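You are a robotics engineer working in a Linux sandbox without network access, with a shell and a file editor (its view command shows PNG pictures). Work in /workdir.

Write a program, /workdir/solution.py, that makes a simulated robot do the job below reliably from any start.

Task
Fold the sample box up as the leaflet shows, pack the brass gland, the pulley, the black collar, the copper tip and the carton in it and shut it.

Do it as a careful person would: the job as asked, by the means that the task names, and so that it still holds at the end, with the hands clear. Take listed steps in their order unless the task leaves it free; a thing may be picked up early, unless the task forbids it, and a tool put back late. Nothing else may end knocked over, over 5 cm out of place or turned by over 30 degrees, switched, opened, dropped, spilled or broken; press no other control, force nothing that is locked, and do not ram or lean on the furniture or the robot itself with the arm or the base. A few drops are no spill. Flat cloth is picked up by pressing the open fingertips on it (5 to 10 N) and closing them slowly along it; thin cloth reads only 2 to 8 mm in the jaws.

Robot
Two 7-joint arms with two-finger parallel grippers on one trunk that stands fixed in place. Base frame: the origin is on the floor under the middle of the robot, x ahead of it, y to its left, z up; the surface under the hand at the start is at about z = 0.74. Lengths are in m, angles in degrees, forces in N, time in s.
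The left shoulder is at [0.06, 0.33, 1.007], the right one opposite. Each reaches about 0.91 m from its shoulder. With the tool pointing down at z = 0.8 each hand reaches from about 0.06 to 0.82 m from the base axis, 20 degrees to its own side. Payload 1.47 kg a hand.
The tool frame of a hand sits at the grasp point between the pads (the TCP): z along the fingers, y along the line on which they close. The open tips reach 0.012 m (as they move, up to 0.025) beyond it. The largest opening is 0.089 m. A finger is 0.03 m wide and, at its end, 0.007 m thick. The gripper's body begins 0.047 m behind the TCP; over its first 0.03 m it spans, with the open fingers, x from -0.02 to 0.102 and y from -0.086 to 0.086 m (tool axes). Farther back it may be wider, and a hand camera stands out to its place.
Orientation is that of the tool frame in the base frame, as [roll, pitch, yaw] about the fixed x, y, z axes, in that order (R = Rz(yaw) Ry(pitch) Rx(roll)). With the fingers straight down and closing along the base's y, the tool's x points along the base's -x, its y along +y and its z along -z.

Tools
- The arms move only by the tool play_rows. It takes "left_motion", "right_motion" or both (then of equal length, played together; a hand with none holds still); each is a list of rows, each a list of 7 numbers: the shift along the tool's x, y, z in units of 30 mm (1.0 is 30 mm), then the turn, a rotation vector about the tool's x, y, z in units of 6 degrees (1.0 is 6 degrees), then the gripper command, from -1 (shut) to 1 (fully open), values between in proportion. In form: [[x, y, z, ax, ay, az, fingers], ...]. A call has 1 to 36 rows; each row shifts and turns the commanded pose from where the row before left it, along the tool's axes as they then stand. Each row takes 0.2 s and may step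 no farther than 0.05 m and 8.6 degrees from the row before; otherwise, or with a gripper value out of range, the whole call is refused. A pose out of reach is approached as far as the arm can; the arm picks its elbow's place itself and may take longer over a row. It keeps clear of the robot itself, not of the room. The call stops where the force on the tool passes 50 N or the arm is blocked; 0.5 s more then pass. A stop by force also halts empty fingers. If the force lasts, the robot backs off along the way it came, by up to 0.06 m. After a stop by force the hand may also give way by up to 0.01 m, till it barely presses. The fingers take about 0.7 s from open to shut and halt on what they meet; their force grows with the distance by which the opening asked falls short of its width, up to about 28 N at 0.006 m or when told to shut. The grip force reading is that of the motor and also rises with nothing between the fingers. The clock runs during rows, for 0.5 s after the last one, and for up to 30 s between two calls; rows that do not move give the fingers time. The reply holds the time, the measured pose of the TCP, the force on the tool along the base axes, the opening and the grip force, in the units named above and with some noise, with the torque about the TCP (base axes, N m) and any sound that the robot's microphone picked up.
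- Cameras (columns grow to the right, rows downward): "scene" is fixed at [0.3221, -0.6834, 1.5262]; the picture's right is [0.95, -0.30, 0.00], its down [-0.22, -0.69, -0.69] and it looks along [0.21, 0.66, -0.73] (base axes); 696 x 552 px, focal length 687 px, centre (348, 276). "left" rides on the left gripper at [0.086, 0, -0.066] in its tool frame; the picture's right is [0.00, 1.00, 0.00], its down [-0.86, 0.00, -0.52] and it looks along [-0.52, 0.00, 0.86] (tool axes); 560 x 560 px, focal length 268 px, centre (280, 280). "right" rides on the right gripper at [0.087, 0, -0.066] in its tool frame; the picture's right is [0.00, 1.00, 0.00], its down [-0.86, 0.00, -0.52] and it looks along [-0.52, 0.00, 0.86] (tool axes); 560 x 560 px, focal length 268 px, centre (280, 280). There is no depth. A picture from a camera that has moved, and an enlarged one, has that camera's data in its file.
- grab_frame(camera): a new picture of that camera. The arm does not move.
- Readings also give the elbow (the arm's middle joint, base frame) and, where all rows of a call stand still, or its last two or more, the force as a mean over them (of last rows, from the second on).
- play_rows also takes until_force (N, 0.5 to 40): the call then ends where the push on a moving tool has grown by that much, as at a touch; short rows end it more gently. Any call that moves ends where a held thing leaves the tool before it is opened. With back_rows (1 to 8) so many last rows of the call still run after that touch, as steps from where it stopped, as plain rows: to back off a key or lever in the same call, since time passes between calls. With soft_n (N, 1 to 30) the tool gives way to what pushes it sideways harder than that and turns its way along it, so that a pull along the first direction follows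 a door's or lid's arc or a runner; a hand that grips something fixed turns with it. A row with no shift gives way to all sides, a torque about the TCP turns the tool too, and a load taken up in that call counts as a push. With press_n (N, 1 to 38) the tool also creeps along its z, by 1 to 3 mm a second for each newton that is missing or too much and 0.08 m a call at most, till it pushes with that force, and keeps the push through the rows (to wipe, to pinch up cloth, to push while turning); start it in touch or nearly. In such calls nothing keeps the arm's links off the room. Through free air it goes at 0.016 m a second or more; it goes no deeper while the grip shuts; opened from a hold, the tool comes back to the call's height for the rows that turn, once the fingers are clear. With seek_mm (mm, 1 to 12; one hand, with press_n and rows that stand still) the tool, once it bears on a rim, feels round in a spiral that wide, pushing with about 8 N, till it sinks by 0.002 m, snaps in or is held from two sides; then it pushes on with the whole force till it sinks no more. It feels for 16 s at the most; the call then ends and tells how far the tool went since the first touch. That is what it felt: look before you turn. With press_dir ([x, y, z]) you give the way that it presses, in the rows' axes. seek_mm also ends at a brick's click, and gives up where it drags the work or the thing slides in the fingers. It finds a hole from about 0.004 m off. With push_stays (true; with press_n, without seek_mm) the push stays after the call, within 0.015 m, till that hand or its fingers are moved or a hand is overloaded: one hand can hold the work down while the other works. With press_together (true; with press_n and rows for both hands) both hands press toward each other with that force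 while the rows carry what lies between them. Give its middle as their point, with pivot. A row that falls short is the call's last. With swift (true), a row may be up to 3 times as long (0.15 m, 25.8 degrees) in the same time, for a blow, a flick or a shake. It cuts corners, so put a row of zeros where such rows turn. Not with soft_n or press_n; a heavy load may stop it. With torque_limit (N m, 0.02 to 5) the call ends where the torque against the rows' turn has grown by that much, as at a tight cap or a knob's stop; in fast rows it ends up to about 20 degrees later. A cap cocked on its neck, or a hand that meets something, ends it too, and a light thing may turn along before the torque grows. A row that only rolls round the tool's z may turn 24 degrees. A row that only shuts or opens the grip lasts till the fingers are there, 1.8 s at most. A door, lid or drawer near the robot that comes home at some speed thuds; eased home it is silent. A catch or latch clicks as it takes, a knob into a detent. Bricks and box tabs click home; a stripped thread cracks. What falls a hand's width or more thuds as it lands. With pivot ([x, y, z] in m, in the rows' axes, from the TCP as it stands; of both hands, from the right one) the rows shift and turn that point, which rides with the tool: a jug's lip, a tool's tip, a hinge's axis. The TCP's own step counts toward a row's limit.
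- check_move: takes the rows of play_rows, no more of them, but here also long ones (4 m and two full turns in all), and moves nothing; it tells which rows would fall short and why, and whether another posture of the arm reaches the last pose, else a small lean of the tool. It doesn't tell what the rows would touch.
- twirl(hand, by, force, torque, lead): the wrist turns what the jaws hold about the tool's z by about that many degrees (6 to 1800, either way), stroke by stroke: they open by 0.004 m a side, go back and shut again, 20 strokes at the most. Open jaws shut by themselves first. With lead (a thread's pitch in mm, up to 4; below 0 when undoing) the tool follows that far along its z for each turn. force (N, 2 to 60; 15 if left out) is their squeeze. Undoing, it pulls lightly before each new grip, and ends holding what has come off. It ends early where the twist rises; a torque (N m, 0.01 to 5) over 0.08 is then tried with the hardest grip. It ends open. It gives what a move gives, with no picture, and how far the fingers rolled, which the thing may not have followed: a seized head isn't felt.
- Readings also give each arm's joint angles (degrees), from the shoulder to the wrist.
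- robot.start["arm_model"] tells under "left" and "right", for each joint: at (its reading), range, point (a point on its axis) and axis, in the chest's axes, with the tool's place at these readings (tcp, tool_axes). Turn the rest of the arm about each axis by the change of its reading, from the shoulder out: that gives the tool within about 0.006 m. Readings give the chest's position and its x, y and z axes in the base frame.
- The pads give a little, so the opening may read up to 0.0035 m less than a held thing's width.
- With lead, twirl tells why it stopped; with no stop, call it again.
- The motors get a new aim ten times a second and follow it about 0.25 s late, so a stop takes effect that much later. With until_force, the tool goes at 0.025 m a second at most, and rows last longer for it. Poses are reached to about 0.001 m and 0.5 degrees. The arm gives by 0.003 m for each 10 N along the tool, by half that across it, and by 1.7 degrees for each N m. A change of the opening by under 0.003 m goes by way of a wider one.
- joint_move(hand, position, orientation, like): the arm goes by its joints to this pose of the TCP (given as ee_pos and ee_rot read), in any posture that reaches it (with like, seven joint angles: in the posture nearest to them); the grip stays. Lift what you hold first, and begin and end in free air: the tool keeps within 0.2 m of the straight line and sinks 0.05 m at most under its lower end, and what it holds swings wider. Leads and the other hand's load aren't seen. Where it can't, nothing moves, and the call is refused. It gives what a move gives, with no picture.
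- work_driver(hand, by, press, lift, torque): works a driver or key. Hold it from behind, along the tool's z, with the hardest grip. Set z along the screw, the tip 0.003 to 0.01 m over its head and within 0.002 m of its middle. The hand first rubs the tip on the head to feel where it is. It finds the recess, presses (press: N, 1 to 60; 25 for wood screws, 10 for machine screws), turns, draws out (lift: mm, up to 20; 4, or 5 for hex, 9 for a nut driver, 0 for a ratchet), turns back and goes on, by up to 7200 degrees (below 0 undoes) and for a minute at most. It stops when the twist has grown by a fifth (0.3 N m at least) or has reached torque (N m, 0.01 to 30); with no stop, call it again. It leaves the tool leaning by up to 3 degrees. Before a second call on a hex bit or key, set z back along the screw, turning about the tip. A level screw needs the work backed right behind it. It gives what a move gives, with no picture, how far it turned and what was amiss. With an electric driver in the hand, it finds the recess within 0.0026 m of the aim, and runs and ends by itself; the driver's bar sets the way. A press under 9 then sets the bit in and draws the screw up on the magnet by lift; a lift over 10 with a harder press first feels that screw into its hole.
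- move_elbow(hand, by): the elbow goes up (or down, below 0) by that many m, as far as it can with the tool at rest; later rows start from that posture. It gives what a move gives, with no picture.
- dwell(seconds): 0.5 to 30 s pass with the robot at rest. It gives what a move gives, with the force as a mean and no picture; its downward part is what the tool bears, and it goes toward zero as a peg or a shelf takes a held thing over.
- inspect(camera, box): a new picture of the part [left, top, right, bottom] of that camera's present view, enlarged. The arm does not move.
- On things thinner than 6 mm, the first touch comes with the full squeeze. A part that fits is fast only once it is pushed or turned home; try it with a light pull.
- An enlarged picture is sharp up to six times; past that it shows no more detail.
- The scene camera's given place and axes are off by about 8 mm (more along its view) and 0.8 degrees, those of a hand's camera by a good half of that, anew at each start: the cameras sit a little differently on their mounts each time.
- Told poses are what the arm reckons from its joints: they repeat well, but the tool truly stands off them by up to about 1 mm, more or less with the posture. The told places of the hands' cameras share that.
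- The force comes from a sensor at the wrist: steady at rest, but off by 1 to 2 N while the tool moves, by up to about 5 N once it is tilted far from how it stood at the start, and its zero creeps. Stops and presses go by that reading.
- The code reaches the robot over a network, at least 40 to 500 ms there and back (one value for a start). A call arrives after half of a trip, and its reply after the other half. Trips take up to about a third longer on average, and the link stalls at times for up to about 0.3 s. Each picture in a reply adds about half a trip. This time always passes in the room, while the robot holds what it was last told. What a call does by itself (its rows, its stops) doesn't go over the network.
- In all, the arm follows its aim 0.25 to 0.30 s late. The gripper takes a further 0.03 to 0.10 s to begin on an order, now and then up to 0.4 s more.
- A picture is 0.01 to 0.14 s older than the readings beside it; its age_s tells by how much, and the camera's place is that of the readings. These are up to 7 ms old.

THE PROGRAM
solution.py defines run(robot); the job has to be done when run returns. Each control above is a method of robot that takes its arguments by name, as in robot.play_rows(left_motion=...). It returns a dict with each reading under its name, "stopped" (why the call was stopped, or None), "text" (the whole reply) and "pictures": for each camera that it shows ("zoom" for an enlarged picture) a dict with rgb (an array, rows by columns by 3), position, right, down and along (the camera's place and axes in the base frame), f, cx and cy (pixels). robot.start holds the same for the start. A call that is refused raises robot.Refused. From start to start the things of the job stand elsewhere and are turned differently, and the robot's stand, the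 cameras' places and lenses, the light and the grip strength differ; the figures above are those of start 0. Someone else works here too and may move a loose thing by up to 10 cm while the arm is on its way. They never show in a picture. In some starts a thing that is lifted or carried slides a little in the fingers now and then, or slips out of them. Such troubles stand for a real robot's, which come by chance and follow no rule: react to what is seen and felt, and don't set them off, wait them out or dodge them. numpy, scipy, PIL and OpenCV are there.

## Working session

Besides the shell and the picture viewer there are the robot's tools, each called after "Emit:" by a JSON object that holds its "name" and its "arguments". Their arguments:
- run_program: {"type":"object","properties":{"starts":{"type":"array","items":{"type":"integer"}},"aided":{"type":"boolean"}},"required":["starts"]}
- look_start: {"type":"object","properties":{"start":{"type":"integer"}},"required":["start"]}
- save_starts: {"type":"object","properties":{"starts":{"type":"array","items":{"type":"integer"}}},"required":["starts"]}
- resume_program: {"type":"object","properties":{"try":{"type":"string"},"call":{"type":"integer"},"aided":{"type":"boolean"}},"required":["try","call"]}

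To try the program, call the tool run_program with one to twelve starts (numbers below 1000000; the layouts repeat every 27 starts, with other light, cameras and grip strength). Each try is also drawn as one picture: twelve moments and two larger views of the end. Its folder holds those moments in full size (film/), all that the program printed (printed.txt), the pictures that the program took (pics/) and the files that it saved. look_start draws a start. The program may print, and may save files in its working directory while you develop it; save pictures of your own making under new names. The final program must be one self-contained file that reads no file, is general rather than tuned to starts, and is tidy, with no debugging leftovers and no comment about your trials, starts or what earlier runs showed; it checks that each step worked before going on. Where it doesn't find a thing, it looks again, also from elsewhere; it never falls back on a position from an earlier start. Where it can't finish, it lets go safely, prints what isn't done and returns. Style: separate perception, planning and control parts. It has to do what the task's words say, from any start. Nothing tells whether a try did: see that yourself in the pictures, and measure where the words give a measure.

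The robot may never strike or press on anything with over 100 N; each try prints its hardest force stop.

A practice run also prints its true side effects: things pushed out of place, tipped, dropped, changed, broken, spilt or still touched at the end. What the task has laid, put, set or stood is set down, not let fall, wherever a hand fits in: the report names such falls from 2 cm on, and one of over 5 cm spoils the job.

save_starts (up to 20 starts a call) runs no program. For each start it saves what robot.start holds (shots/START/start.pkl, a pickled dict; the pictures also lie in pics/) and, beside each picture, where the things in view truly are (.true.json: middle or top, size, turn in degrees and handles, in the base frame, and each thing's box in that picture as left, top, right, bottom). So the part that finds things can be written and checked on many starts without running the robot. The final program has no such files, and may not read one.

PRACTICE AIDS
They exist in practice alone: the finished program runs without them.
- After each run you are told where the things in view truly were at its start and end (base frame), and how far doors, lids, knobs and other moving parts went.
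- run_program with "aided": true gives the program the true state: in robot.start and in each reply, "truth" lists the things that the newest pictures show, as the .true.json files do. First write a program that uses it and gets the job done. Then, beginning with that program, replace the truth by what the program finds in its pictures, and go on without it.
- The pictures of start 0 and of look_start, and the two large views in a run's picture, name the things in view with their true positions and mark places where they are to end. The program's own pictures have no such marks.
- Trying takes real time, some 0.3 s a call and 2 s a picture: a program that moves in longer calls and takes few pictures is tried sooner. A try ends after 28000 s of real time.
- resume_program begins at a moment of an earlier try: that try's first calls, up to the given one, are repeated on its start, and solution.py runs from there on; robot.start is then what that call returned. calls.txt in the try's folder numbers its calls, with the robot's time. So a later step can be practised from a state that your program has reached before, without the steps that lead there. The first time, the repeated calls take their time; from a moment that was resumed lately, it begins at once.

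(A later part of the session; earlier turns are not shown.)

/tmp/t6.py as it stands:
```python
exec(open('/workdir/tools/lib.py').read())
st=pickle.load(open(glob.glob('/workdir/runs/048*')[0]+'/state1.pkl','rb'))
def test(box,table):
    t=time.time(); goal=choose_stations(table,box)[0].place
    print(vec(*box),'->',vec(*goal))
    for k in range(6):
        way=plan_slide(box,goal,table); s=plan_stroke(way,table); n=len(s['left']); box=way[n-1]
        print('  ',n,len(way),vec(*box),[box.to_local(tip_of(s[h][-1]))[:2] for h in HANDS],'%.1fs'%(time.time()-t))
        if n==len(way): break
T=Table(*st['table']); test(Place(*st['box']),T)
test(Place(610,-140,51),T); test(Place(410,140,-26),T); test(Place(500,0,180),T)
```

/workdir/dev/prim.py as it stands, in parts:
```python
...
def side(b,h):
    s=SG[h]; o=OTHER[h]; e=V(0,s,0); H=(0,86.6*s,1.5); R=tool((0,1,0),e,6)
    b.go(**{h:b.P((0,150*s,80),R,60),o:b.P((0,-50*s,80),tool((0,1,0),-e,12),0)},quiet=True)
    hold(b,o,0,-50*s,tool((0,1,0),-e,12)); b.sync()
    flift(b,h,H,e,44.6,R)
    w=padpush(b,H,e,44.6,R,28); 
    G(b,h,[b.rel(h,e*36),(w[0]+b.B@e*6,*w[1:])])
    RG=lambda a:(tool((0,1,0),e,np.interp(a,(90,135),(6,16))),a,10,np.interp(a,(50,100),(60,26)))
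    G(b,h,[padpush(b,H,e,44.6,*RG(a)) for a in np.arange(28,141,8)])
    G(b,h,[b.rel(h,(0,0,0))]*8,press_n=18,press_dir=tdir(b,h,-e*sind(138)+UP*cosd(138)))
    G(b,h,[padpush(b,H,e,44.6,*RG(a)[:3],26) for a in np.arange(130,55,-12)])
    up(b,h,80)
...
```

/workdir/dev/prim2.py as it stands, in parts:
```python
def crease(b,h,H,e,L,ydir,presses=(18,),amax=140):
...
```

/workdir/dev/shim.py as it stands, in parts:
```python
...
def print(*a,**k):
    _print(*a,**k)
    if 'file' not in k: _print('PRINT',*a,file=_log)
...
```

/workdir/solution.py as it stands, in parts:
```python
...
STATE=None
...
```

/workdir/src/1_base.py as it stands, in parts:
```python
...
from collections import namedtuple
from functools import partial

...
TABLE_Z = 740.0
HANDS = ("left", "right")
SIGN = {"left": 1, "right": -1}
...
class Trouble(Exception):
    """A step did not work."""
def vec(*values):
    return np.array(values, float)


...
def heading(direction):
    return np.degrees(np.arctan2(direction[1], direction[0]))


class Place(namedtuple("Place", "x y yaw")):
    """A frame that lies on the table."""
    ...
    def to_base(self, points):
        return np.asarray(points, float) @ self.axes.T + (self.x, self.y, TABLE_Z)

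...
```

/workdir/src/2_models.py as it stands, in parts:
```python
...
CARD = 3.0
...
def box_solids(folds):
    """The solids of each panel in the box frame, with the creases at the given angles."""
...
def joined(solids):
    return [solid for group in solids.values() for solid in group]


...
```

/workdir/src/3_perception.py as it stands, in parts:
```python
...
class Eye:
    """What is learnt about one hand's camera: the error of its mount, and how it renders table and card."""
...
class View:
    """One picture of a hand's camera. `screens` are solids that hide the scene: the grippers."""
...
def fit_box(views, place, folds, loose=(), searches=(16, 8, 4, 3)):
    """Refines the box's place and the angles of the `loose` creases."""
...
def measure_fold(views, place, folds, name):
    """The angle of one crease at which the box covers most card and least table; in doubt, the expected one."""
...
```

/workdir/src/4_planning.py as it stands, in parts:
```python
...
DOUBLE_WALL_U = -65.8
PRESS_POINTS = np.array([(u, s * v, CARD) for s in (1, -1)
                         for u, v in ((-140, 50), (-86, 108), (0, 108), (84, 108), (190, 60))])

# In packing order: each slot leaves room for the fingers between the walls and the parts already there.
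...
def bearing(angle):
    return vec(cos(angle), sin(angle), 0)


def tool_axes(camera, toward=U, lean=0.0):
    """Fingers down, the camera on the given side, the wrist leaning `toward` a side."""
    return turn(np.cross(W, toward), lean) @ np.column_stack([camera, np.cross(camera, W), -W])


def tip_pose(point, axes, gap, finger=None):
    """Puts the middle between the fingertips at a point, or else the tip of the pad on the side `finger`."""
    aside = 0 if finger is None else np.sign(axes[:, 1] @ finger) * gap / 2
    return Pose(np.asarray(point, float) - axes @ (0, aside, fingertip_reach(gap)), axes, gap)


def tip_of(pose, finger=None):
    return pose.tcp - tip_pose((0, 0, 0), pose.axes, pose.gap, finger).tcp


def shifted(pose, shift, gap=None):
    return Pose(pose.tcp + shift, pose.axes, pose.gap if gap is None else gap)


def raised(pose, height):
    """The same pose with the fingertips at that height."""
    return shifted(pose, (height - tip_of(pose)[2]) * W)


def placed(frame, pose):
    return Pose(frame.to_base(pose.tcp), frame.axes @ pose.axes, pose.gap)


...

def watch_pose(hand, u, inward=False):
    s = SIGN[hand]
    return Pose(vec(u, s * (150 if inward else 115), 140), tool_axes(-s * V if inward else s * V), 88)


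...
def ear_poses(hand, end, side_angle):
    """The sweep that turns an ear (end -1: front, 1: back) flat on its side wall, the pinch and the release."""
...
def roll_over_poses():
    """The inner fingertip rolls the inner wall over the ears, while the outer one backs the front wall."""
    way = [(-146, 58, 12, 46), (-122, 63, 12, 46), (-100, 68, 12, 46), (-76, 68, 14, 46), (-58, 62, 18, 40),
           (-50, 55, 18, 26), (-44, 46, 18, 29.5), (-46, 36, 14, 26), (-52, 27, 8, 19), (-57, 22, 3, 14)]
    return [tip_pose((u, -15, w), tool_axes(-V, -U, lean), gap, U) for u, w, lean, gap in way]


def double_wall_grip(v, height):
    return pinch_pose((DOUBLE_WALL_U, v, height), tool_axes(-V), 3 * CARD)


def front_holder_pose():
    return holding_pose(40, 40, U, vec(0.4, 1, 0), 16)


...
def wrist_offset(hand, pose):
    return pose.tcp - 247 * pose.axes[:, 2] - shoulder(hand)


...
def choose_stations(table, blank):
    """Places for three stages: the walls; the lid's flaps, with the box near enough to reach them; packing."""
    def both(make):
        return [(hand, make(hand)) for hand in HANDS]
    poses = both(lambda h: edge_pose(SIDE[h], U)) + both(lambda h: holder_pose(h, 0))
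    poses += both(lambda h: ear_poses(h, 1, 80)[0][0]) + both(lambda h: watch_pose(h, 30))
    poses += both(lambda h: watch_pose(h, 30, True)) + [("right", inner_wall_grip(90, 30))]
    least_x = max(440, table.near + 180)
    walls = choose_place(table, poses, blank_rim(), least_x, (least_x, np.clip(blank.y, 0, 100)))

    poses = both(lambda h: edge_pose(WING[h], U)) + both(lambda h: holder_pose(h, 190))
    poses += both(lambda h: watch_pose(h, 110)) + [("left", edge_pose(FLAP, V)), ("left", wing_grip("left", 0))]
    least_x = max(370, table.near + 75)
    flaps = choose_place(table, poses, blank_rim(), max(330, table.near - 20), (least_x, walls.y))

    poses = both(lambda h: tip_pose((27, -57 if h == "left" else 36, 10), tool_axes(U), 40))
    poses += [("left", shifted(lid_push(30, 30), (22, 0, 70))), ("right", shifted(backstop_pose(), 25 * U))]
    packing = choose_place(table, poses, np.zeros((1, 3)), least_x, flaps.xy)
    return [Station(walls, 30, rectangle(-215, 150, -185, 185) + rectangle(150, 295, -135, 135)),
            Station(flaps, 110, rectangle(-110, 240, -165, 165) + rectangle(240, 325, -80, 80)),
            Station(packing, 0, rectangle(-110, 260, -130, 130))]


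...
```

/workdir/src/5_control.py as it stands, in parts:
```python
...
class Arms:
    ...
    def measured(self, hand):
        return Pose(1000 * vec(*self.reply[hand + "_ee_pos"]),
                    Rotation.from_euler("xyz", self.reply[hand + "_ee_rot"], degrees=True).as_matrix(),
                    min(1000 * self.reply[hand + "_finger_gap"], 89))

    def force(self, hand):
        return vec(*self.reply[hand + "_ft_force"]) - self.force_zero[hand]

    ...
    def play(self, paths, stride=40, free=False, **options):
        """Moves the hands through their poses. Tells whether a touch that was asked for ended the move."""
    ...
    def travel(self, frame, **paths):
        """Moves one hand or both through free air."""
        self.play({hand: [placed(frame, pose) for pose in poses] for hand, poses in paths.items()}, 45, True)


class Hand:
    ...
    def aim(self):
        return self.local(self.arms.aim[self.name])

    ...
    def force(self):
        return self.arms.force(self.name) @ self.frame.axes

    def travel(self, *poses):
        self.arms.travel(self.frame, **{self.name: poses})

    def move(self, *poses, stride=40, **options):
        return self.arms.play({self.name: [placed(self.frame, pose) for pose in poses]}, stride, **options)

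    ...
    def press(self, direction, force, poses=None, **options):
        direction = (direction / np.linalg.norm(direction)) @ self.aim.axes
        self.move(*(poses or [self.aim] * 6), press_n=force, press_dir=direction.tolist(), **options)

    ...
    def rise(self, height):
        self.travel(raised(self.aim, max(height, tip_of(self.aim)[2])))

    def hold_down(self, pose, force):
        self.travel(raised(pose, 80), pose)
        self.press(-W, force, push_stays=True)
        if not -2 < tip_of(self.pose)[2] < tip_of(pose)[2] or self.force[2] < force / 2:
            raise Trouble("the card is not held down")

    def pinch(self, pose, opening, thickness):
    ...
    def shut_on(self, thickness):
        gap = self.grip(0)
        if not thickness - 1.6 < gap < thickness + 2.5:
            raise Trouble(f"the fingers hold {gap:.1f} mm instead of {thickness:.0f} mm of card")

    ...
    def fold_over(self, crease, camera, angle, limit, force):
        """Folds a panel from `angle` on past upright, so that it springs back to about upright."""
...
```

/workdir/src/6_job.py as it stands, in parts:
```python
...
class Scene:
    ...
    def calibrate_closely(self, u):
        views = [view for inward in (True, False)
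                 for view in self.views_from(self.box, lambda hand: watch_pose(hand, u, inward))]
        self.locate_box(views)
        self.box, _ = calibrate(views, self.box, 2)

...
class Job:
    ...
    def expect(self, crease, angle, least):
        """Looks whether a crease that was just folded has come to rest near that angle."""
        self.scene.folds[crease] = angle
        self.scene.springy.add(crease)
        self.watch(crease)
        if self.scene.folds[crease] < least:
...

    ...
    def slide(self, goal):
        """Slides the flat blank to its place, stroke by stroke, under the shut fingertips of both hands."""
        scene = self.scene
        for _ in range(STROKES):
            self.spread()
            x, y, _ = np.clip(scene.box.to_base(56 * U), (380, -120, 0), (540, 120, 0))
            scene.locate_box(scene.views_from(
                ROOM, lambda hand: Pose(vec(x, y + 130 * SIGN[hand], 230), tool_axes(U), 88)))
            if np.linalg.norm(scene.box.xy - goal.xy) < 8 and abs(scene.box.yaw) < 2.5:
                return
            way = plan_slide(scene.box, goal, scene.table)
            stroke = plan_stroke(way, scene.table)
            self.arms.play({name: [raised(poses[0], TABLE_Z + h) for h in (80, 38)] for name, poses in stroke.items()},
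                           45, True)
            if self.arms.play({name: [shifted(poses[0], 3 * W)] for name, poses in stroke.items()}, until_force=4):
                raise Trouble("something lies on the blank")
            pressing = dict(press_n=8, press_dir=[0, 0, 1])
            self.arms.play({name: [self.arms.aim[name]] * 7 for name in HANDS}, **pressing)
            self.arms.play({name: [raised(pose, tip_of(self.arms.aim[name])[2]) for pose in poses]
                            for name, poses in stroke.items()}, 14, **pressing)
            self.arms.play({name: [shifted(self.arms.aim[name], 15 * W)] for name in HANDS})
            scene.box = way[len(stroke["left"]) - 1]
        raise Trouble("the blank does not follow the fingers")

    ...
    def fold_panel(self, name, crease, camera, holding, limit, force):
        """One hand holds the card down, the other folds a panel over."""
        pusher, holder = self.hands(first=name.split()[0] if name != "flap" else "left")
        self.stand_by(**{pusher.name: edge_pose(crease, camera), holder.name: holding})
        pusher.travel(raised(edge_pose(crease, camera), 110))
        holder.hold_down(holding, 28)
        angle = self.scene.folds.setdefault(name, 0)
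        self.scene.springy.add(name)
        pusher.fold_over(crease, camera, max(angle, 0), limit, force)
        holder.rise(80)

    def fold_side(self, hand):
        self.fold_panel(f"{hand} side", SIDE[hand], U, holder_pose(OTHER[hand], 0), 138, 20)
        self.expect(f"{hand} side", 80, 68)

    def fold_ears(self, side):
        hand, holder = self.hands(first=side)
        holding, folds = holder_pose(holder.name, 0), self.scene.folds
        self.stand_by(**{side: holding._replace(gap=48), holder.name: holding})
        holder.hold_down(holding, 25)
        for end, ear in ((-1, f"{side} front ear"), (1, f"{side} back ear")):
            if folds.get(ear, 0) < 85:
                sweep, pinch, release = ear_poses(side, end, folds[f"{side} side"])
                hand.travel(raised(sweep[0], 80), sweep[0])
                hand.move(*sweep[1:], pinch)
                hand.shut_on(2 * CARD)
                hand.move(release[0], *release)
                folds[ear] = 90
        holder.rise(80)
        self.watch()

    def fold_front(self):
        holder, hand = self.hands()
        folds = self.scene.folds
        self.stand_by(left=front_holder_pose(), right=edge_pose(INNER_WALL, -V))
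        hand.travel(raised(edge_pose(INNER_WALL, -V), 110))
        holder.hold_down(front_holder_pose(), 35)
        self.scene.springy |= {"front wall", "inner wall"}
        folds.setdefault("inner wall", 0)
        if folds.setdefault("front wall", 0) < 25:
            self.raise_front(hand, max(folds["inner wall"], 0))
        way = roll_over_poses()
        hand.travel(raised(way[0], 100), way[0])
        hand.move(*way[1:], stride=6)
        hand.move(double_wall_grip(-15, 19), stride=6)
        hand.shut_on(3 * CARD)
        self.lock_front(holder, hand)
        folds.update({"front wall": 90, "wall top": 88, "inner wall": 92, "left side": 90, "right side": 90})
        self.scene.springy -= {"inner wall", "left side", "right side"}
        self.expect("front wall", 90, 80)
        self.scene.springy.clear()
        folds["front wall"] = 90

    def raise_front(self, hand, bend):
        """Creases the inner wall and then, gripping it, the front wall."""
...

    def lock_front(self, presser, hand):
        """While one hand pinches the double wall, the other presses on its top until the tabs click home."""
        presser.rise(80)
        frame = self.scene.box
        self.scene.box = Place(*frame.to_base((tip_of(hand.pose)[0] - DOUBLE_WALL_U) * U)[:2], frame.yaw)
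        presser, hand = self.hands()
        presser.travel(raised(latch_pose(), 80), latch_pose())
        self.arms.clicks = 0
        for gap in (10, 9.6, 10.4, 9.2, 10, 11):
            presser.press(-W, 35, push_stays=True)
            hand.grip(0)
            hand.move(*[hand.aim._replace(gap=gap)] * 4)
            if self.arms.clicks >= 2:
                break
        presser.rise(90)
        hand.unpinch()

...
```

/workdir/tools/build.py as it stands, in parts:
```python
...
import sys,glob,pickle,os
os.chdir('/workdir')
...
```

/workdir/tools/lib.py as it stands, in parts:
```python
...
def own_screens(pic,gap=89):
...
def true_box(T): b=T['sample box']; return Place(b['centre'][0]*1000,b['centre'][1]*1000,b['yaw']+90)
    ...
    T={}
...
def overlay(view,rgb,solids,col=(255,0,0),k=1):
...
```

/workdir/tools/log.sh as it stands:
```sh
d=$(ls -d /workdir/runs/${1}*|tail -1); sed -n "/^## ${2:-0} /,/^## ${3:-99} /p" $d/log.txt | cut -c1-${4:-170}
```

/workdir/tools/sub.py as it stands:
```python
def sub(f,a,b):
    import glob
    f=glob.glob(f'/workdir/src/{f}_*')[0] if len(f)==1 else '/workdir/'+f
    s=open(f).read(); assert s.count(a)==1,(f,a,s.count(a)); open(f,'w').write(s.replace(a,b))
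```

```bash
cd /workdir && sh tools/log.sh 049 1 99 150 | sed -n '15,$p'
```

```text
24 44s L(525,220,55)g58.0    box(1,-1;-0.3)  
25 47s L(525,221,7)g58.0    box(1,-1;-0.3)  
26 48s L(525,221,5)g36.7    box(1,-1;-0.3)  
27 50s L(524,221,63)g36.7    box(1,-1;-0.3) held[ 1.9  0.2 -8.3] t0 
28 51s L(511,254,63)g36.7    box(1,-1;-0.3) held[ 2.  -0.3 -8.5] t0 
29 54s L(510,254,5)g36.7 F(-1,0,2) touch   box(1,-1;-0.3) held[ 1.9  0.3 -8.4] t0 
30 55s L(510,254,5)g43.2    box(1,-1;-0.3)  
31 57s L(510,253,35)g43.2    box(1,-1;-0.3)  
32 58s L(511,254,100)g43.2    box(1,-1;-0.3)  
33 60s L(510,254,135)g43.2 R(331,-330,179)g62.6    box(1,-1;-0.3)  
34 62s L(540,141,217)g87.8 R(540,-118,217)g87.5    box(1,-1;-0.2)  
   FIT True n367 a0.76 [501.9  22.1 -10.6] {}  box(1,-1;-0.2)
37 65s L(437,144,38)g0.0 R(564,-99,38)g0.0    box(1,-1;-0.2)  
38 67s L(437,144,6)g0.0 R(564,-99,6)g0.0    box(1,-1;-0.2)  
39 69s L(438,144,3)g0.0 F(-2,1,8) R(564,-99,3)g0.0 F(-3,-2,8)  P8  box(1,-1;-0.2)  
40 71s L(379,127,3)g0.0 F(4,0,8) R(546,-86,3)g0.0 F(2,1,7)  P8  box(-21,-7;7.6)  
41 72s L(373,129,13)g0.0 R(543,-88,12)g0.0    box(-22,-7;7.5)  
42 74s L(374,130,134)g0.0 R(544,-130,135)g0.0    box(19,-1;-3.2)  
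43 76s L(516,151,218)g88.6 R(517,-110,218)g87.8    box(19,-1;-3.0)  
   FIT True n366 a0.79 [478.1  20.4  -3.1] {}  box(1,-1;0.1)
46 78s L(398,133,38)g0.0 R(386,-82,38)g0.0    box(1,-1;0.1)  
47 81s L(398,133,6)g0.0 R(386,-82,7)g0.0    box(1,-1;0.1)  
48 83s L(398,133,3)g0.0 F(-3,2,8) R(386,-83,3)g0.0 F(-2,-2,8)  P8  box(1,-1;0.1)  
49 84s L(377,128,3)g0.0 F(3,2,7) R(376,-87,3)g0.0 F(0,-1,9)  P8  box(-9,-3;1.3)  
50 85s L(373,128,15)g0.0 R(374,-88,14)g0.0    box(-9,-3;1.3)  
51 86s L(374,130,135)g0.0 R(374,-130,136)g0.0    box(9,-2;-1.8)  
52 88s L(516,150,218)g87.8 R(517,-110,218)g87.8    box(9,-2;-1.8)  
   FIT True n358 a0.77 [467.4  19.4  -1.6] {}  box(2,-1;-0.2)
55 92s L(501,168,127)g87.8 R(493,-131,127)g87.8    box(2,-1;-0.2)  
58 98s L(500,134,128)g87.8 R(493,-95,127)g87.8    box(2,-1;-0.2)  
   FIT True n675 a0.67 [467.8  19.4  -1.4] {}  box(1,-1;-0.4)
   CAL [468.   18.6  -1.4] n739 a0.88 [3.84, 0.01, 1.68, 0.13, 0.27, -0.16, 1.44, -1.01, -2.13, -0.08, 0.31, -0.34]
## 2 fold the left side up (resume at call 60)
61 104s L(-0,130,130)g60.1 R(0,-131,130)g0.0    box(1,-1;-0.3)  
62 105s L(-1,108,110)g60.1    box(1,-1;-0.3)  
63 107s R(-1,-50,6)g0.0    box(1,-1;-0.3)  
64 109s R(2,-49,3)g0.0 F(-8,-6,29)  P28  box(3,1;-0.0)  
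65 110s L(-0,109,36)g60.1    box(3,1;-0.0)  
66 113s L(-0,108,4)g60.1 touch   box(3,1;0.2)  
67 114s L(-0,108,4)g60.1    box(3,1;-0.0)  
68 115s L(-0,103,4)g60.5 F(1,2,0) touch   box(3,1;-0.1)  
69 117s L(-0,101,3)g62.3 F(-0,13,2)  P13  box(3,1;0.1)  
70 119s L(0,99,14)g62.3 F(1,14,-1)  P13 ls=14 box(3,0;0.1)  
71 120s L(0,94,25)g62.3 F(-1,13,2)  P13 ls=30 box(4,0;-0.0)  
72 122s L(0,86,36)g62.3 F(-2,12,6)  P13 ls=48 box(4,0;-0.0)  
73 123s L(1,74,44)g61.9 F(-3,8,9)  P13 ls=67 box(4,0;-0.0)  
74 124s L(-0,107,41)g60.1   ls=30 box(4,0;-0.0)  
75 125s L(0,107,14)g60.1    box(4,0;-0.0)  
76 129s L(1,52,32)g26.6 F(-0,2,3)   ls=131 box(4,0;-0.0)  
77 131s L(1,46,25)g27.7 F(-4,8,13)  P20 ls=145 lfe=-23 lbe=-23 box(4,0;-0.0)  
78 133s L(-0,101,31)g26.3   ls=75 lfe=-8 lbe=-8 box(4,0;-0.0)  
79 134s L(-0,101,81)g26.3    box(4,0;-0.0)  
80 136s R(0,-51,81)g0.0    box(3,-1;0.1)  
81 137s L(-0,128,135)g26.3 R(-1,-125,135)g0.0    box(3,-1;0.1)  
82 141s L(30,115,127)g87.5 R(30,-115,128)g87.5    box(3,-1;0.1)  
   FIT True n403 a0.80 [470.8  16.9  -1.1] {'left side': 59}  box(0,1;-0.2)
PRINT fold the left side up: the left side stands at 59 degrees only
85 143s L(28,116,150)g87.5    box(0,1;-0.2)  
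86 144s R(27,-114,150)g87.5    box(0,1;-0.2)  
87 145s L(27,130,150)g87.5 R(26,-130,150)g87.5    box(0,1;-0.2)  
88 146s L(30,115,127)g87.5 R(29,-115,127)g87.5    box(0,1;-0.2)  
   FIT True n412 a0.89 [470.8  17.4  -1.1] {'left side': 60}  box(0,1;-0.3)
PRINT FAILED at 2 fold the left side up
91 148s L(30,114,150)g87.5    box(0,1;-0.2)  
92 149s R(30,-115,150)g87.5    box(0,1;-0.3)  
93 150s L(31,131,150)g87.5 R(29,-130,150)g87.5    box(0,1;-0.3)  
94 154s L(-148,310,179)g59.8 R(-135,-350,178)g59.8    box(0,1;-0.3)  
```

```bash
cd /workdir && cat > dev/x1.py <<'E'
def experiment(job):
    a=job.arms; sp=a.robot; box=job.scene.box
    for gap,F,stride,d in ((0,8,14,(40,0,0)),(0,3,14,(-40,0,0)),(0,16,14,(40,0,0)),(60,8,14,(-40,0,0)),(0,8,5,(40,0,0)),(0,8,40,(-40,0,0)),(60,8,14,(0,0,20)),(0,8,14,(0,0,-20)),(60,4,14,(0,0,-20)),(0,4,14,(0,0,20))):
        b=sp.true_box()
        way=[Place(b.x+d[0]*t,b.y+d[1]*t,b.yaw+d[2]*t) for t in np.linspace(0,1,3)]
        st={h:[placed(p,tip_pose((0,105*SIGN[h],CARD),tool_axes(V if gap else U),gap)) for p in way] for h in HANDS}
        if gap: st={h:[placed(p,tip_pose((0,105*SIGN[h],CARD),tool_axes(V*SIGN[h]),gap)) for p in way] for h in HANDS}
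        a.play({h:[raised(p[0],TABLE_Z+k) for k in (40,7)] for h,p in st.items()},45,True)
        P=dict(press_n=F,press_dir=[0,0,1])
        a.play({h:[a.aim[h]]*9 for h in HANDS},**P); b=sp.true_box(); m0=[a.measured(h).tcp for h in HANDS]
        a.play({h:[raised(p,tip_of(a.aim[h])[2]) for p in ps] for h,ps in st.items()},stride,**P)
        e=sp.true_box(); print(gap,F,stride,d,'->',vec(*e)-vec(*b),[a.measured(h).tcp-m for h,m in zip(HANDS,m0)],[a.force(h) for h in HANDS])
        a.play({h:[shifted(a.aim[h],30*W)] for h in HANDS})
E
python3 tools/build.py from=049:2 x=dev/x1.py
cat > tools/ov.py <<'E'
"""ov.py RUN STATE 'folds dict' picL picR ... : overlay of the believed box"""
exec(open('/workdir/tools/lib.py').read())
from PIL import Image
def load(run,k,names):
    d=glob.glob(f'/workdir/runs/{run}*')[0]; st=pickle.load(open(f'{d}/state{k}.pkl','rb')); out=[]
    for n in names:
        f=glob.glob(f'{d}/pics/{n}_*.png')[0]; j=json.load(open(f[:-3]+'json')); j['rgb']=np.array(Image.open(f).convert('RGB'))
        eye=Eye(); vars(eye).update(st['eyes'][f.split('_')[-1][:-4]]); out.append((View(j,eye,own_screens(j)),j['rgb']))
    return st,out
def show(vs,solids,f='/tmp/ov.png'): Image.fromarray(np.hstack([overlay(v,rgb,solids) for v,rgb in vs])).save(f)
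E
ls runs/049*/pics | tail -8 | tr '\n' ' '
```

```text
resume 049_start11 call 60
104_left.json 104_left.png 105_right.json 105_right.png 110_left.json 110_left.png 111_right.json 111_right.png 
```

Emit:
{"name": "resume_program", "arguments": {"try": "049_start11", "call": 60, "aided": true}}

```text
start 11: the program ran to its end; ended at 185 s after 42 calls; force stops 0; side effects: none; picture: runs/050_start11/film.png
truly, at the start (base frame, m): sample box middle [0.503, 0.021, 0.741], turned -101.0 degrees; brass gland middle [0.526, 0.219, 0.753], turned -54.0 degrees; sample box inside top [0.505, 0.021, 0.743], turned -101.0 degrees; pulley middle [0.592, 0.441, 0.75], turned -177.0 degrees; black collar middle [0.609, 0.279, 0.749], turned 46.0 degrees; copper tip middle [0.416, -0.266, 0.755], turned 46.0 degrees; carton middle [0.558, -0.275, 0.751], turned 36.0 degrees; sample box right side middle [0.483, -0.086, 0.741], turned to 0.0 degrees (shut 90.0, open 0.0); sample box right front ear middle [0.39, -0.069, 0.741], turned to -0.0 degrees (shut 90.0, open 0.0); sample box right back ear middle [0.572, -0.103, 0.741], turned to 0.0 degrees (shut 90.0, open 0.0); sample box left front ear middle [0.43, 0.146, 0.741], turned to -0.0 degrees (shut 90.0, open 0.0); sample box left side middle [0.523, 0.128, 0.741], turned to 0.0 degrees (shut 90.0, open 0.0); sample box front wall middle [0.413, 0.038, 0.741], turned to -0.0 degrees (shut 90.0, open 0.0); sample box wall top middle [0.387, 0.043, 0.741], turned to -0.0 degrees (shut 90.0, open 0.0); sample box inner wall middle [0.362, 0.047, 0.741], turned to 0.0 degrees (shut 90.0, open 0.0); sample box back wall middle [0.593, 0.004, 0.741], turned to -0.0 degrees (shut 90.0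, open 0.0)
truly, at the end (base frame, m): sample box middle [0.517, 0.021, 0.742], turned -91.0 degrees; brass gland middle [0.512, 0.253, 0.753], turned -55.0 degrees; sample box inside top [0.518, 0.021, 0.743], turned -91.0 degrees; pulley middle [0.592, 0.441, 0.75], turned -177.0 degrees; black collar middle [0.609, 0.279, 0.749], turned 46.0 degrees; copper tip middle [0.416, -0.266, 0.755], turned 46.0 degrees; carton middle [0.558, -0.275, 0.751], turned 36.0 degrees; sample box right side middle [0.515, -0.088, 0.741], turned to -0.0 degrees (shut 90.0, open 0.0); sample box left side middle [0.518, 0.13, 0.741], turned to -0.0 degrees (shut 90.0, open 0.0); sample box left front ear middle [0.424, 0.131, 0.742], turned to 0.4 degrees (shut 90.0, open 0.0); sample box right back ear middle [0.607, -0.089, 0.742], turned to 0.6 degrees (shut 90.0, open 0.0); sample box right front ear middle [0.421, -0.087, 0.742], turned to 0.6 degrees (shut 90.0, open 0.0); sample box left back ear middle [0.609, 0.129, 0.742], turned to 0.5 degrees (shut 90.0, open 0.0); sample box front wall middle [0.425, 0.022, 0.742], turned to 0.0 degrees (shut 90.0, open 0.0); sample box back wall middle [0.608, 0.02, 0.742], turned to 0.0 degrees (shut 90.0, open 0.0); sample box wall top middle [0.399, 0.023, 0.742], turned to -0.0 degrees (shut 90.0, open 0.0)
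truly, parts that move: sample box right side turns from 90 (shut) to 0 (open) degrees: 0 at the start, 0 to 0 on the way, -0 at the end; sample box right front ear turns from 90 (shut) to 0 (open) degrees: -0 at the start, -0 to 0.6 on the way, 0.6 at the end; sample box right back ear turns from 90 (shut) to 0 (open) degrees: 0 at the start, 0 to 0.6 on the way, 0.6 at the end; sample box left front ear turns from 90 (shut) to 0 (open) degrees: -0 at the start, -0.1 to 0.4 on the way, 0.4 at the end; sample box left side turns from 90 (shut) to 0 (open) degrees: 0 at the start, 0 to 0.1 on the way, -0 at the end; sample box front wall turns from 90 (shut) to 0 (open) degrees: -0 at the start, -0 to 0.2 on the way, 0 at the end; sample box wall top turns from 90 (shut) to 0 (open) degrees: -0 at the start, -0 to -0 on the way, -0 at the end; sample box inner wall turns from 90 (shut) to 0 (open) degrees: 0 at the start, 0 to 0 on the way, -0 at the end
0 8 14 (40, 0, 0) -> [31.   1.   0.3] [array([40.1, -0.8,  0.1]), array([39.1,  2.3,  0.2])] [array([-2.9, -0.4,  9.7]), array([-3.6, -0.1,  9.7])]
0 3 14 (-40, 0, 0) -> [-19.    0.   -0.2] [array([-38.7,   0.6,   0.1]), array([-40.1,  -0.2,   0. ])] [array([2. , 0.8, 4.4]), array([ 0.9, -1.3,  2.8])]
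0 16 14 (40, 0, 0) -> [37.   0.  -0.3] [array([40.8, -2. ,  0.1]), array([39.5,  1.6,  0. ])] [array([-5. ,  1.1, 12.9]), array([-5.2, -0.9, 14.8])]
60 8 14 (-40, 0, 0) -> [-22.    0.   -0.4] [array([-37.3,   0.2,  -0.3]), array([-36.1,   0.3,  -0.3])] [array([2.5, 0.8, 5.8]), array([ 2.5, -0.7,  7.5])]
0 8 5 (40, 0, 0) -> [35.   0.  -0.2] [array([40.3,  0.2,  0. ]), array([38.6,  0.2,  0.1])] [array([-0.8, -0.4,  6.5]), array([-4.1, -0.1,  7.4])]
0 8 40 (-40, 0, 0) -> [-22.    0.   -0.1] [array([-37.6,   0. ,   0.2]), array([-37.2,   0.2,   0.1])] [array([ 2.4, -0.2,  4. ]), array([ 2. , -0.5,  5.2])]
60 8 14 (0, 0, 20) -> [ 3.   1.  11.9] [array([-32.6,  -5.3,   0. ]), array([35.6,  7.4, -0.3])] [array([ 4. , -0.2,  7.8]), array([-4. ,  0.1, 11.3])]
0 8 14 (0, 0, -20) -> [  4.    1.  -10.1] [array([36.4, -0.3,  0. ]), array([-30.5,   1.1,   0.1])] [array([-3.6,  1.5,  8.3]), array([ 3.3, -1.3,  7.7])]
60 4 14 (0, 0, -20) -> [-2.   0.  -8.7] [array([35.9, -7.5, -0.3]), array([-36.2,   6.5,  -0.2])] [array([-2.1,  1.2,  5.2]), array([ 1.5, -0.9,  6. ])]
0 4 14 (0, 0, 20) -> [3.  0.  7.9] [array([-36.5,  -1. ,   0. ]), array([35.7,  1. ,  0.2])] [array([1.7, 1.1, 4.4]), array([-2.6, -0.4,  6.1])]
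```

```bash
cd /workdir && python3 - <<'E'
exec(open('/workdir/tools/sub.py').read())
sub('4','''PRESS_POINTS = np.array([(u, s * v, CARD) for s in (1, -1)
                         for u, v in ((-140, 50), (-86, 108), (0, 108), (84, 108), (190, 60))])
''','''PRESS_POINTS = np.array([(u, s * v, CARD) for s in (1, -1) for u, v in ((-138, 40), (-40, 106), (40, 106), (180, 45))])
''')
sub('6','press_n=8,','press_n=18,')
sub('6','for name, poses in stroke.items()}, 14, **pressing)','for name, poses in stroke.items()}, 6, **pressing)')
E
python3 /tmp/t6.py; cat > /tmp/o1.py <<'E'
exec(open('/workdir/tools/ov.py').read())
st,vs=load('049',2,['104','105']); P=Place(471,17.7,-1.3)
views=[v for v,_ in vs]
F={'left side':75,'left front ear':-8,'left back ear':-8}
show(vs,[P.to_base(s) for s in joined(box_solids(F))])
print(measure_fold(views,P,{'left side':80},'left side'))
for loose in (['left side'],list(F)):
    print(fit_box(views,P,{'left side':76,'left front ear':0,'left back ear':0},loose)[1:])
E
python3 /tmp/o1.py
```

```text
[501.8  21.9 349.3] -> [460.  20.   0.]
   3 3 [460.  20. 360.] [array([-40., 106.]), array([  40., -106.])] 0.5s
[ 610. -140.   51.] -> [460.   0.   0.]
   12 12 [460.   0.   0.] [array([ 40., 106.]), array([-138.,  -40.])] 0.6s
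[410. 140. -26.] -> [460. 100.   0.]
   4 4 [460. 100.   0.] [array([-40., 106.]), array([  40., -106.])] 0.5s
[500.   0. 180.] -> [460.   0.   0.]
   11 17 [467.6 -51.7  67.5] [array([180., -45.]), array([-40., 106.])] 0.7s
   7 7 [460.   0.   0.] [array([180.,  45.]), array([ -40., -106.])] 0.8s
60
({'left side': np.float64(53.422091690731506)}, Fit(values=array([470.8,  16.9,  -1.1,  53.4]), count=377, agreement=np.float64(0.7487007390711327), error=np.float64(0.7245741557574243)))
({'left side': np.float64(79.50481434397368), 'left front ear': np.float64(-8.866214350130136), 'left back ear': np.float64(-8.534573865945982)}, Fit(values=array([471. ,  19.2,  -1.3,  79.5,  -8.9,  -8.5]), count=461, agreement=np.float64(0.7607786613125436), error=np.float64(0.8702371862558645)))
```

View /tmp/ov.png

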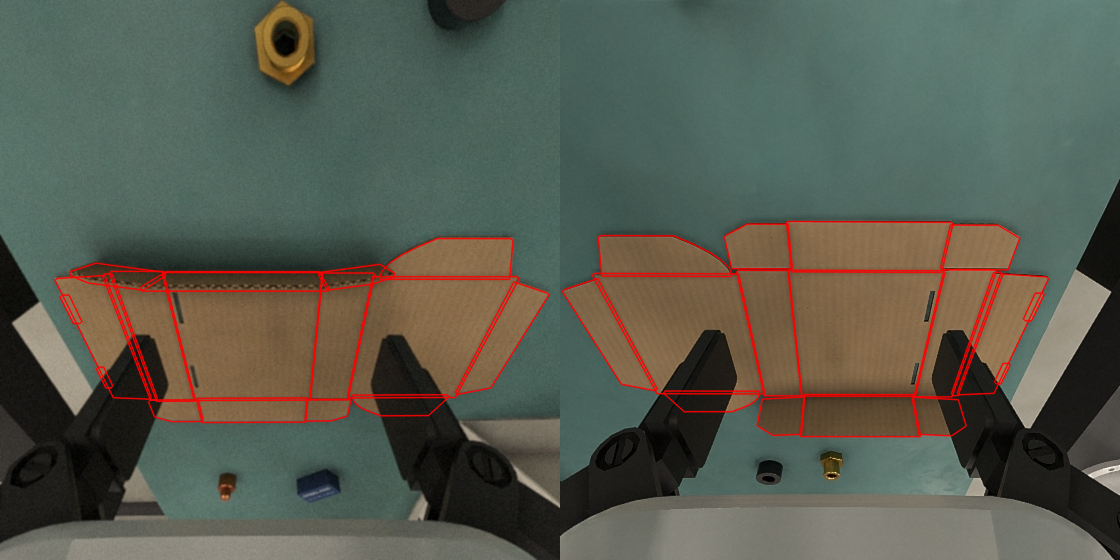

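```bash
cd /workdir && python3 - <<'E'
exec(open('/workdir/tools/sub.py').read())
sub('4','''def watch_pose(hand, u, inward=False):
    s = SIGN[hand]''','''def watch_pose(hand, u, inward=True):
    """With the camera turned inward, it is nearly above the creases at the hand's side of the box."""
    s = SIGN[hand]''')
sub('4','watch_pose(h, 30, True)','watch_pose(h, 30, False)')
sub('6','for inward in (True, False)','for inward in (False, True)')
sub('6','''        self.expect(f"{hand} side", 80, 68)''','''        self.scene.folds.update({f"{hand} front ear": -8, f"{hand} back ear": -8})
        self.expect(f"{hand} side", 78, 64)''')
E
python3 tools/build.py tries=1 from=049:2
```

```text
resume 049_start11 call 60
```

Emit:
{"name": "resume_program", "arguments": {"try": "049_start11", "call": 60, "aided": true}}

```text
start 11: the program ran to its end; ended at 297 s after 108 calls; force stops 0; side effects: none; picture: runs/051_start11/film.png
truly, at the start (base frame, m): sample box middle [0.503, 0.021, 0.741], turned -101.0 degrees; brass gland middle [0.526, 0.219, 0.753], turned -54.0 degrees; sample box inside top [0.505, 0.021, 0.743], turned -101.0 degrees; pulley middle [0.592, 0.441, 0.75], turned -177.0 degrees; black collar middle [0.609, 0.279, 0.749], turned 46.0 degrees; copper tip middle [0.416, -0.266, 0.755], turned 46.0 degrees; carton middle [0.558, -0.275, 0.751], turned 36.0 degrees; sample box right side middle [0.483, -0.086, 0.741], turned to 0.0 degrees (shut 90.0, open 0.0); sample box right front ear middle [0.39, -0.069, 0.741], turned to -0.0 degrees (shut 90.0, open 0.0); sample box right back ear middle [0.572, -0.103, 0.741], turned to 0.0 degrees (shut 90.0, open 0.0); sample box left front ear middle [0.43, 0.146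, 0.741], turned to -0.0 degrees (shut 90.0, open 0.0); sample box left side middle [0.523, 0.128, 0.741], turned to 0.0 degrees (shut 90.0, open 0.0); sample box front wall middle [0.413, 0.038, 0.741], turned to -0.0 degrees (shut 90.0, open 0.0); sample box wall top middle [0.387, 0.043, 0.741], turned to -0.0 degrees (shut 90.0, open 0.0); sample box inner wall middle [0.362, 0.047, 0.741], turned to 0.0 degrees (shut 90.0, open 0.0); sample box back wall middle [0.593, 0.004, 0.741], turned to -0.0 degrees (shut 90.0, open 0.0)
truly, at the end (base frame, m): sample box middle [0.487, 0.017, 0.741], turned -91.0 degrees; brass gland middle [0.512, 0.253, 0.753], turned -55.0 degrees; sample box inside top [0.488, 0.017, 0.743], turned -91.0 degrees; pulley middle [0.592, 0.441, 0.75], turned -177.0 degrees; black collar middle [0.609, 0.279, 0.749], turned 46.0 degrees; copper tip middle [0.416, -0.266, 0.755], turned 46.0 degrees; carton middle [0.558, -0.275, 0.751], turned 36.0 degrees; sample box left front ear middle [0.424, 0.083, 0.77], turned to 93.2 degrees (shut 90.0, open 0.0); sample box left side middle [0.488, 0.109, 0.764], turned to 76.1 degrees (shut 90.0, open 0.0); sample box right front ear middle [0.422, -0.046, 0.77], turned to 94.2 degrees (shut 90.0, open 0.0); sample box right side middle [0.485, -0.075, 0.763], turned to 75.9 degrees (shut 90.0, open 0.0); sample box inner wall middle [0.346, 0.02, 0.753], turned to 21.9 degrees (shut 90.0, open 0.0); sample box wall top middle [0.369, 0.019, 0.742], turned to 5.3 degrees (shut 90.0, open 0.0); sample box left back ear middle [0.552, 0.083, 0.769], turned to 92.9 degrees (shut 90.0, open 0.0); sample box front wall middle [0.395, 0.019, 0.742], turned to 0.2 degrees (shut 90.0, open 0.0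); sample box right back ear middle [0.55, -0.051, 0.769], turned to 92.9 degrees (shut 90.0, open 0.0)
truly, parts that move: sample box right side turns from 90 (shut) to 0 (open) degrees: 0 at the start, 0 to 145.2 on the way, 75.9 at the end; sample box right front ear turns from 90 (shut) to 0 (open) degrees: -0 at the start, -22.9 to 172 on the way, 94.2 at the end; sample box right back ear turns from 90 (shut) to 0 (open) degrees: 0 at the start, -22.8 to 172 on the way, 92.9 at the end; sample box left front ear turns from 90 (shut) to 0 (open) degrees: -0 at the start, -24.7 to 172 on the way, 93.2 at the end; sample box left side turns from 90 (shut) to 0 (open) degrees: 0 at the start, 0 to 145.9 on the way, 76.1 at the end; sample box front wall turns from 90 (shut) to 0 (open) degrees: -0 at the start, -0.2 to 2.5 on the way, 0.2 at the end; sample box wall top turns from 90 (shut) to 0 (open) degrees: -0 at the start, -0 to 18.6 on the way, 5.3 at the end; sample box inner wall turns from 90 (shut) to 0 (open) degrees: 0 at the start, 0 to 51.6 on the way, 21.9 at the end
fold and lock the front wall: the fingers hold 0.0 mm instead of 3 mm of card
FAILED at 6 fold and lock the front wall
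```

```bash
cd /workdir && sh tools/log.sh 051 2 99 150 | grep -E '^##|FIT|PRINT|CLEAR'
```

```text
## 2 fold the left side up (resume at call 60)
   FIT True n324 a0.96 [470.6  19.5  -1.3] {'left side': 76}  box(0,-0;-0.1)
## 3 fold the right side up (resume at call 84)
   FIT True n343 a0.95 [474.6  18.8  -1.4] {'left side': 77, 'right side': 76}  box(0,-1;-0.5)
## 4 fold the right ears in (resume at call 108)
   FIT True n313 a0.87 [477.5  17.5  -1.5] {'left side': 76, 'right side': 76}  box(1,-0;-0.3)
## 5 fold the left ears in (resume at call 124)
   FIT True n281 a0.86 [480.1  19.1  -1.4] {'left side': 77, 'right side': 76}  box(1,-1;-0.2)
## 6 fold and lock the front wall (resume at call 140)
PRINT fold and lock the front wall: the fingers hold 0.0 mm instead of 3 mm of card
   FIT True n280 a0.89 [485.9  17.7  -0.8] {'left side': 77, 'right side': 77, 'inner wall': 19, 'front wall': 6}  box(1,-1;-0.2)
PRINT FAILED at 6 fold and lock the front wall
```

```bash
cd /workdir && sh tools/log.sh 051 6 99 150 | head -22; sed -n 1,200p dev/e9.py | head -70
```

```text
## 6 fold and lock the front wall (resume at call 140)
141 252s L(43,130,130)g0.0 R(-142,-130,130)g60.1    box(1,-1;-0.2)  
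142 253s R(-140,0,111)g60.1    box(1,-1;-0.2)  
143 255s L(40,40,9)g0.0    box(1,-1;-0.4)  
144 257s L(45,38,3)g0.0 F(-12,6,36)  P35  box(6,-3;-0.4)  
145 258s R(-141,-0,36)g60.1    box(7,-3;-0.6)  
146 261s R(-140,-1,4)g60.1 touch   box(7,-4;-0.6)  
147 262s R(-140,-1,4)g60.1 F(1,-0,2)    box(7,-4;-0.4)  
148 263s R(-138,-0,4)g60.1 touch   box(8,-4;-0.4)  
149 265s R(-123,0,3)g61.9 F(-9,-1,4)  P13  box(9,-4;-0.4)  
150 267s R(-119,-2,12)g61.9 F(-11,-2,1)  P13 iw=3 wt=4 fw=2 box(13,-5;-0.2)  
151 268s R(-114,-1,23)g62.3 F(-13,-3,2)  P13 iw=10 wt=10 box(14,-4;-0.2)  
152 270s R(-106,-1,34)g62.3 F(-12,-5,6)  P13 iw=24 wt=19 fw=0 box(15,-4;-0.4)  
153 271s R(-91,-1,44)g61.9 F(-7,-4,8)  P13 iw=52 wt=17 box(15,-4;-0.4)  
154 272s R(-125,-0,41)g60.1   iw=22 wt=5 box(15,-4;-0.4)  
155 273s R(-138,-0,14)g60.1    box(15,-4;-0.4)  
156 275s R(-99,-0,42)g50.0    box(15,-4;-0.4)  
157 277s R(-122,-0,30)g0.0    box(15,-4;-0.4)  
158 278s R(-122,-0,30)g0.0    box(15,-4;-0.4)  
PRINT fold and lock the front wall: the fingers hold 0.0 mm instead of 3 mm of card
159 280s L(40,40,144)g0.0    box(7,-2;0.5)  
160 281s R(-122,-0,150)g0.0    box(7,-2;0.5)  
def spin(b,h,pt,yaws,gap):
    return [b.P(pt,rz(y)@DOWN,gap) for y in yaws]
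def frontlift(b):
    RH=tool((0,-1,0),(1,0.5,0),10); v=-10
    RP=RL(6)
    b.go(left=spin(b,'left',(30,150,120),(0,90,179),0),right=spin(b,'right',(-100,-170,130),(0,-90,-180,-270),60),ang=23,quiet=True)
    b.go(left=[b.P((30,v,70),RH,0)],right=[b.P((-140,v,90),RP,60)],quiet=True)
    hold(b,'left',30,v,RH,30); b.sync()
    h='right'; H=(-117.4,v,1.5); e=V(-1,0,0); L=45.8
    flift(b,h,H,e,L,RP,angles=(15,30,45,60),N=12)
    G(b,h,[b.rel(h,e*42)]); b.sync()
    up(b,'left',20); RH=tool((0,-1,0),(0.3,1,0),14)
    hold(b,'left',42,42,RH,25,hi=20); b.sync()
def roll(b):
    h='right'; w=c_edge(b,0,24,60); b.off=np.zeros(3)
    G(b,h,[(w[0]-b.B@V(8,0,0),*w[1:]),w])
    servo(b,h,[c_edge(b,p/16,p,60) for p in (32,40,48,56)])
    servo(b,h,[c_edge(b,p/16,p,50) for p in (64,72,78)])
    for a,p in ((10,80),(20,83),(35,88),(50,97),(63,108),(73,118)):
        servo(b,h,[c_f(b,-1,a,p,30,max(24,50-a))])
    servo(b,h,[c_f(b,-1,73,118,30,g) for g in (20,16,12,8,4,0,0)])
    servo(b,h,[c_f(b,1,75,98,30,0,0)])
    servo(b,h,[c_f(b,1,75,98,30,g,0) for g in (4,8,12,16,20,24,28,32,36,40,44,48,52,52)])
    for a,p,u1 in ((76,115,-94),(78,130,-94),(82,142,-92),(88,150,-80),(90,158,-72),(90,168,-70.6)):
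        q,n=chain(a,p,31)
        servo(b,h,[c_f(b,1,a,p,31,q[0]-u1,0)])
    R=RL(0)
    for g,w in ((12,19),(6,17),(0,13),(0,10)):
        G(b,h,[b.P((-65.8,-15,w),R,g)]*3)
    G(b,h,[b.rel(h,(0,0,0),10.5)]*3)
    up(b,'left',80); RH=tool((0,-1,0),(0,1,0),15)
    G(b,'left',[b.P((-64,66,80),RH,0),b.P((-64,66,56),RH,0)])
    for N in (10,20,30):
        G(b,'left',[b.rel('left',(0,0,0))]*7,press_n=N,press_dir=tdir(b,'left',-UP))
    up(b,'left',80)
    G(b,h,[b.rel(h,(0,0,0),30)]*3); up(b,h,90)
    b.snap('scene','g2',(-40,0,30),260)
def run(robot):
    b=Bot(robot); frontlift(b); roll(b)
```

```bash
cd /workdir && python3 - <<'E'
exec(open('/workdir/tools/sub.py').read())
sub('1','from functools','from contextlib import contextmanager\nfrom functools')
sub('5','''    def hold_down(self, pose, force):
        self.travel(raised(pose, 80), pose)
        self.press(-W, force, push_stays=True)
        if not -2 < tip_of(self.pose)[2] < tip_of(pose)[2] or self.force[2] < force / 2:
            raise Trouble("the card is not held down")
''','''    @contextmanager
    def holding_down(self, pose, force, brace=0 * U):
        """Presses the card on the table, braced toward a side. The press is slanted toward the shoulder,
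        because the arm gives away from it under the load."""
        self.travel(raised(pose, 80), pose)
        outward = bearing(heading(wrist_offset(self.name, self.arms.aim[self.name])) - self.frame.yaw)
        direction = -W - 0.55 * outward + 0.2 * brace
        self.press(direction, force / np.linalg.norm(direction), [self.aim] * 8, push_stays=True)
        if not -2 < tip_of(self.pose)[2] < tip_of(pose)[2] or self.force[2] < force / 2:
            raise Trouble("the card is not held down")
        yield
        self.move(shifted(pose, -5 * direction), stride=10)
        self.rise(80)
''')
sub('6','''        holder.hold_down(holding, 28)
        angle = self.scene.folds.setdefault(name, 0)
        self.scene.springy.add(name)
        pusher.fold_over(crease, camera, max(angle, 0), limit, force)
        holder.rise(80)
''','''        angle = self.scene.folds.setdefault(name, 0)
        self.scene.springy.add(name)
        with holder.holding_down(holding, 28, crease.outward):
            pusher.fold_over(crease, camera, max(angle, 0), limit, force)
''')
sub('6','''        holder.hold_down(holding, 25)
        for end, ear in ((-1, f"{side} front ear"), (1, f"{side} back ear")):
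            if folds.get(ear, 0) < 85:
                sweep, pinch, release = ear_poses(side, end, folds[f"{side} side"])
                hand.travel(raised(sweep[0], 80), sweep[0])
                hand.move(*sweep[1:], pinch)
                hand.shut_on(2 * CARD)
                hand.move(release[0], *release)
                folds[ear] = 90
        holder.rise(80)
''','''        with holder.holding_down(holding, 25):
            for end, ear in ((-1, f"{side} front ear"), (1, f"{side} back ear")):
                if folds[ear] < 85:
                    sweep, pinch, release = ear_poses(side, end, folds[f"{side} side"])
                    hand.travel(raised(sweep[0], 80), sweep[0])
                    hand.move(*sweep[1:], pinch)
                    hand.shut_on(2 * CARD)
                    hand.move(release[0], *release)
                    folds[ear] = 92
''')
sub('6','''        holder.hold_down(front_holder_pose(), 35)
        self.scene.springy |= {"front wall", "inner wall"}
        folds.setdefault("inner wall", 0)
        if folds.setdefault("front wall", 0) < 25:
            self.raise_front(hand, max(folds["inner wall"], 0))
        way = roll_over_poses()
        hand.travel(raised(way[0], 100), way[0])
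        hand.move(*way[1:], stride=6)
        hand.move(double_wall_grip(-15, 19), stride=6)
        hand.shut_on(3 * CARD)
        self.lock_front(holder, hand)
''','''        self.scene.springy |= {"front wall", "inner wall"}
        folds.setdefault("inner wall", 0)
        with holder.holding_down(front_holder_pose(), 35, -U):
            if folds.setdefault("front wall", 0) < 25:
                self.raise_front(hand, max(folds["inner wall"], 0))
            way = roll_over_poses()
            hand.travel(raised(way[0], 100), way[0])
            hand.move(*way[1:], stride=6)
            hand.move(double_wall_grip(-15, 19), stride=6)
            hand.shut_on(3 * CARD)
        self.lock_front(hand)
''')
sub('6','''    def lock_front(self, presser, hand):''','''    def lock_front(self, hand):''')
sub('6','''        presser.rise(80)
        frame = self.scene.box''','''        frame = self.scene.box''')
E
python3 tools/build.py tries=1 from=051:6
```

```text
resume 051_start11 call 140
```

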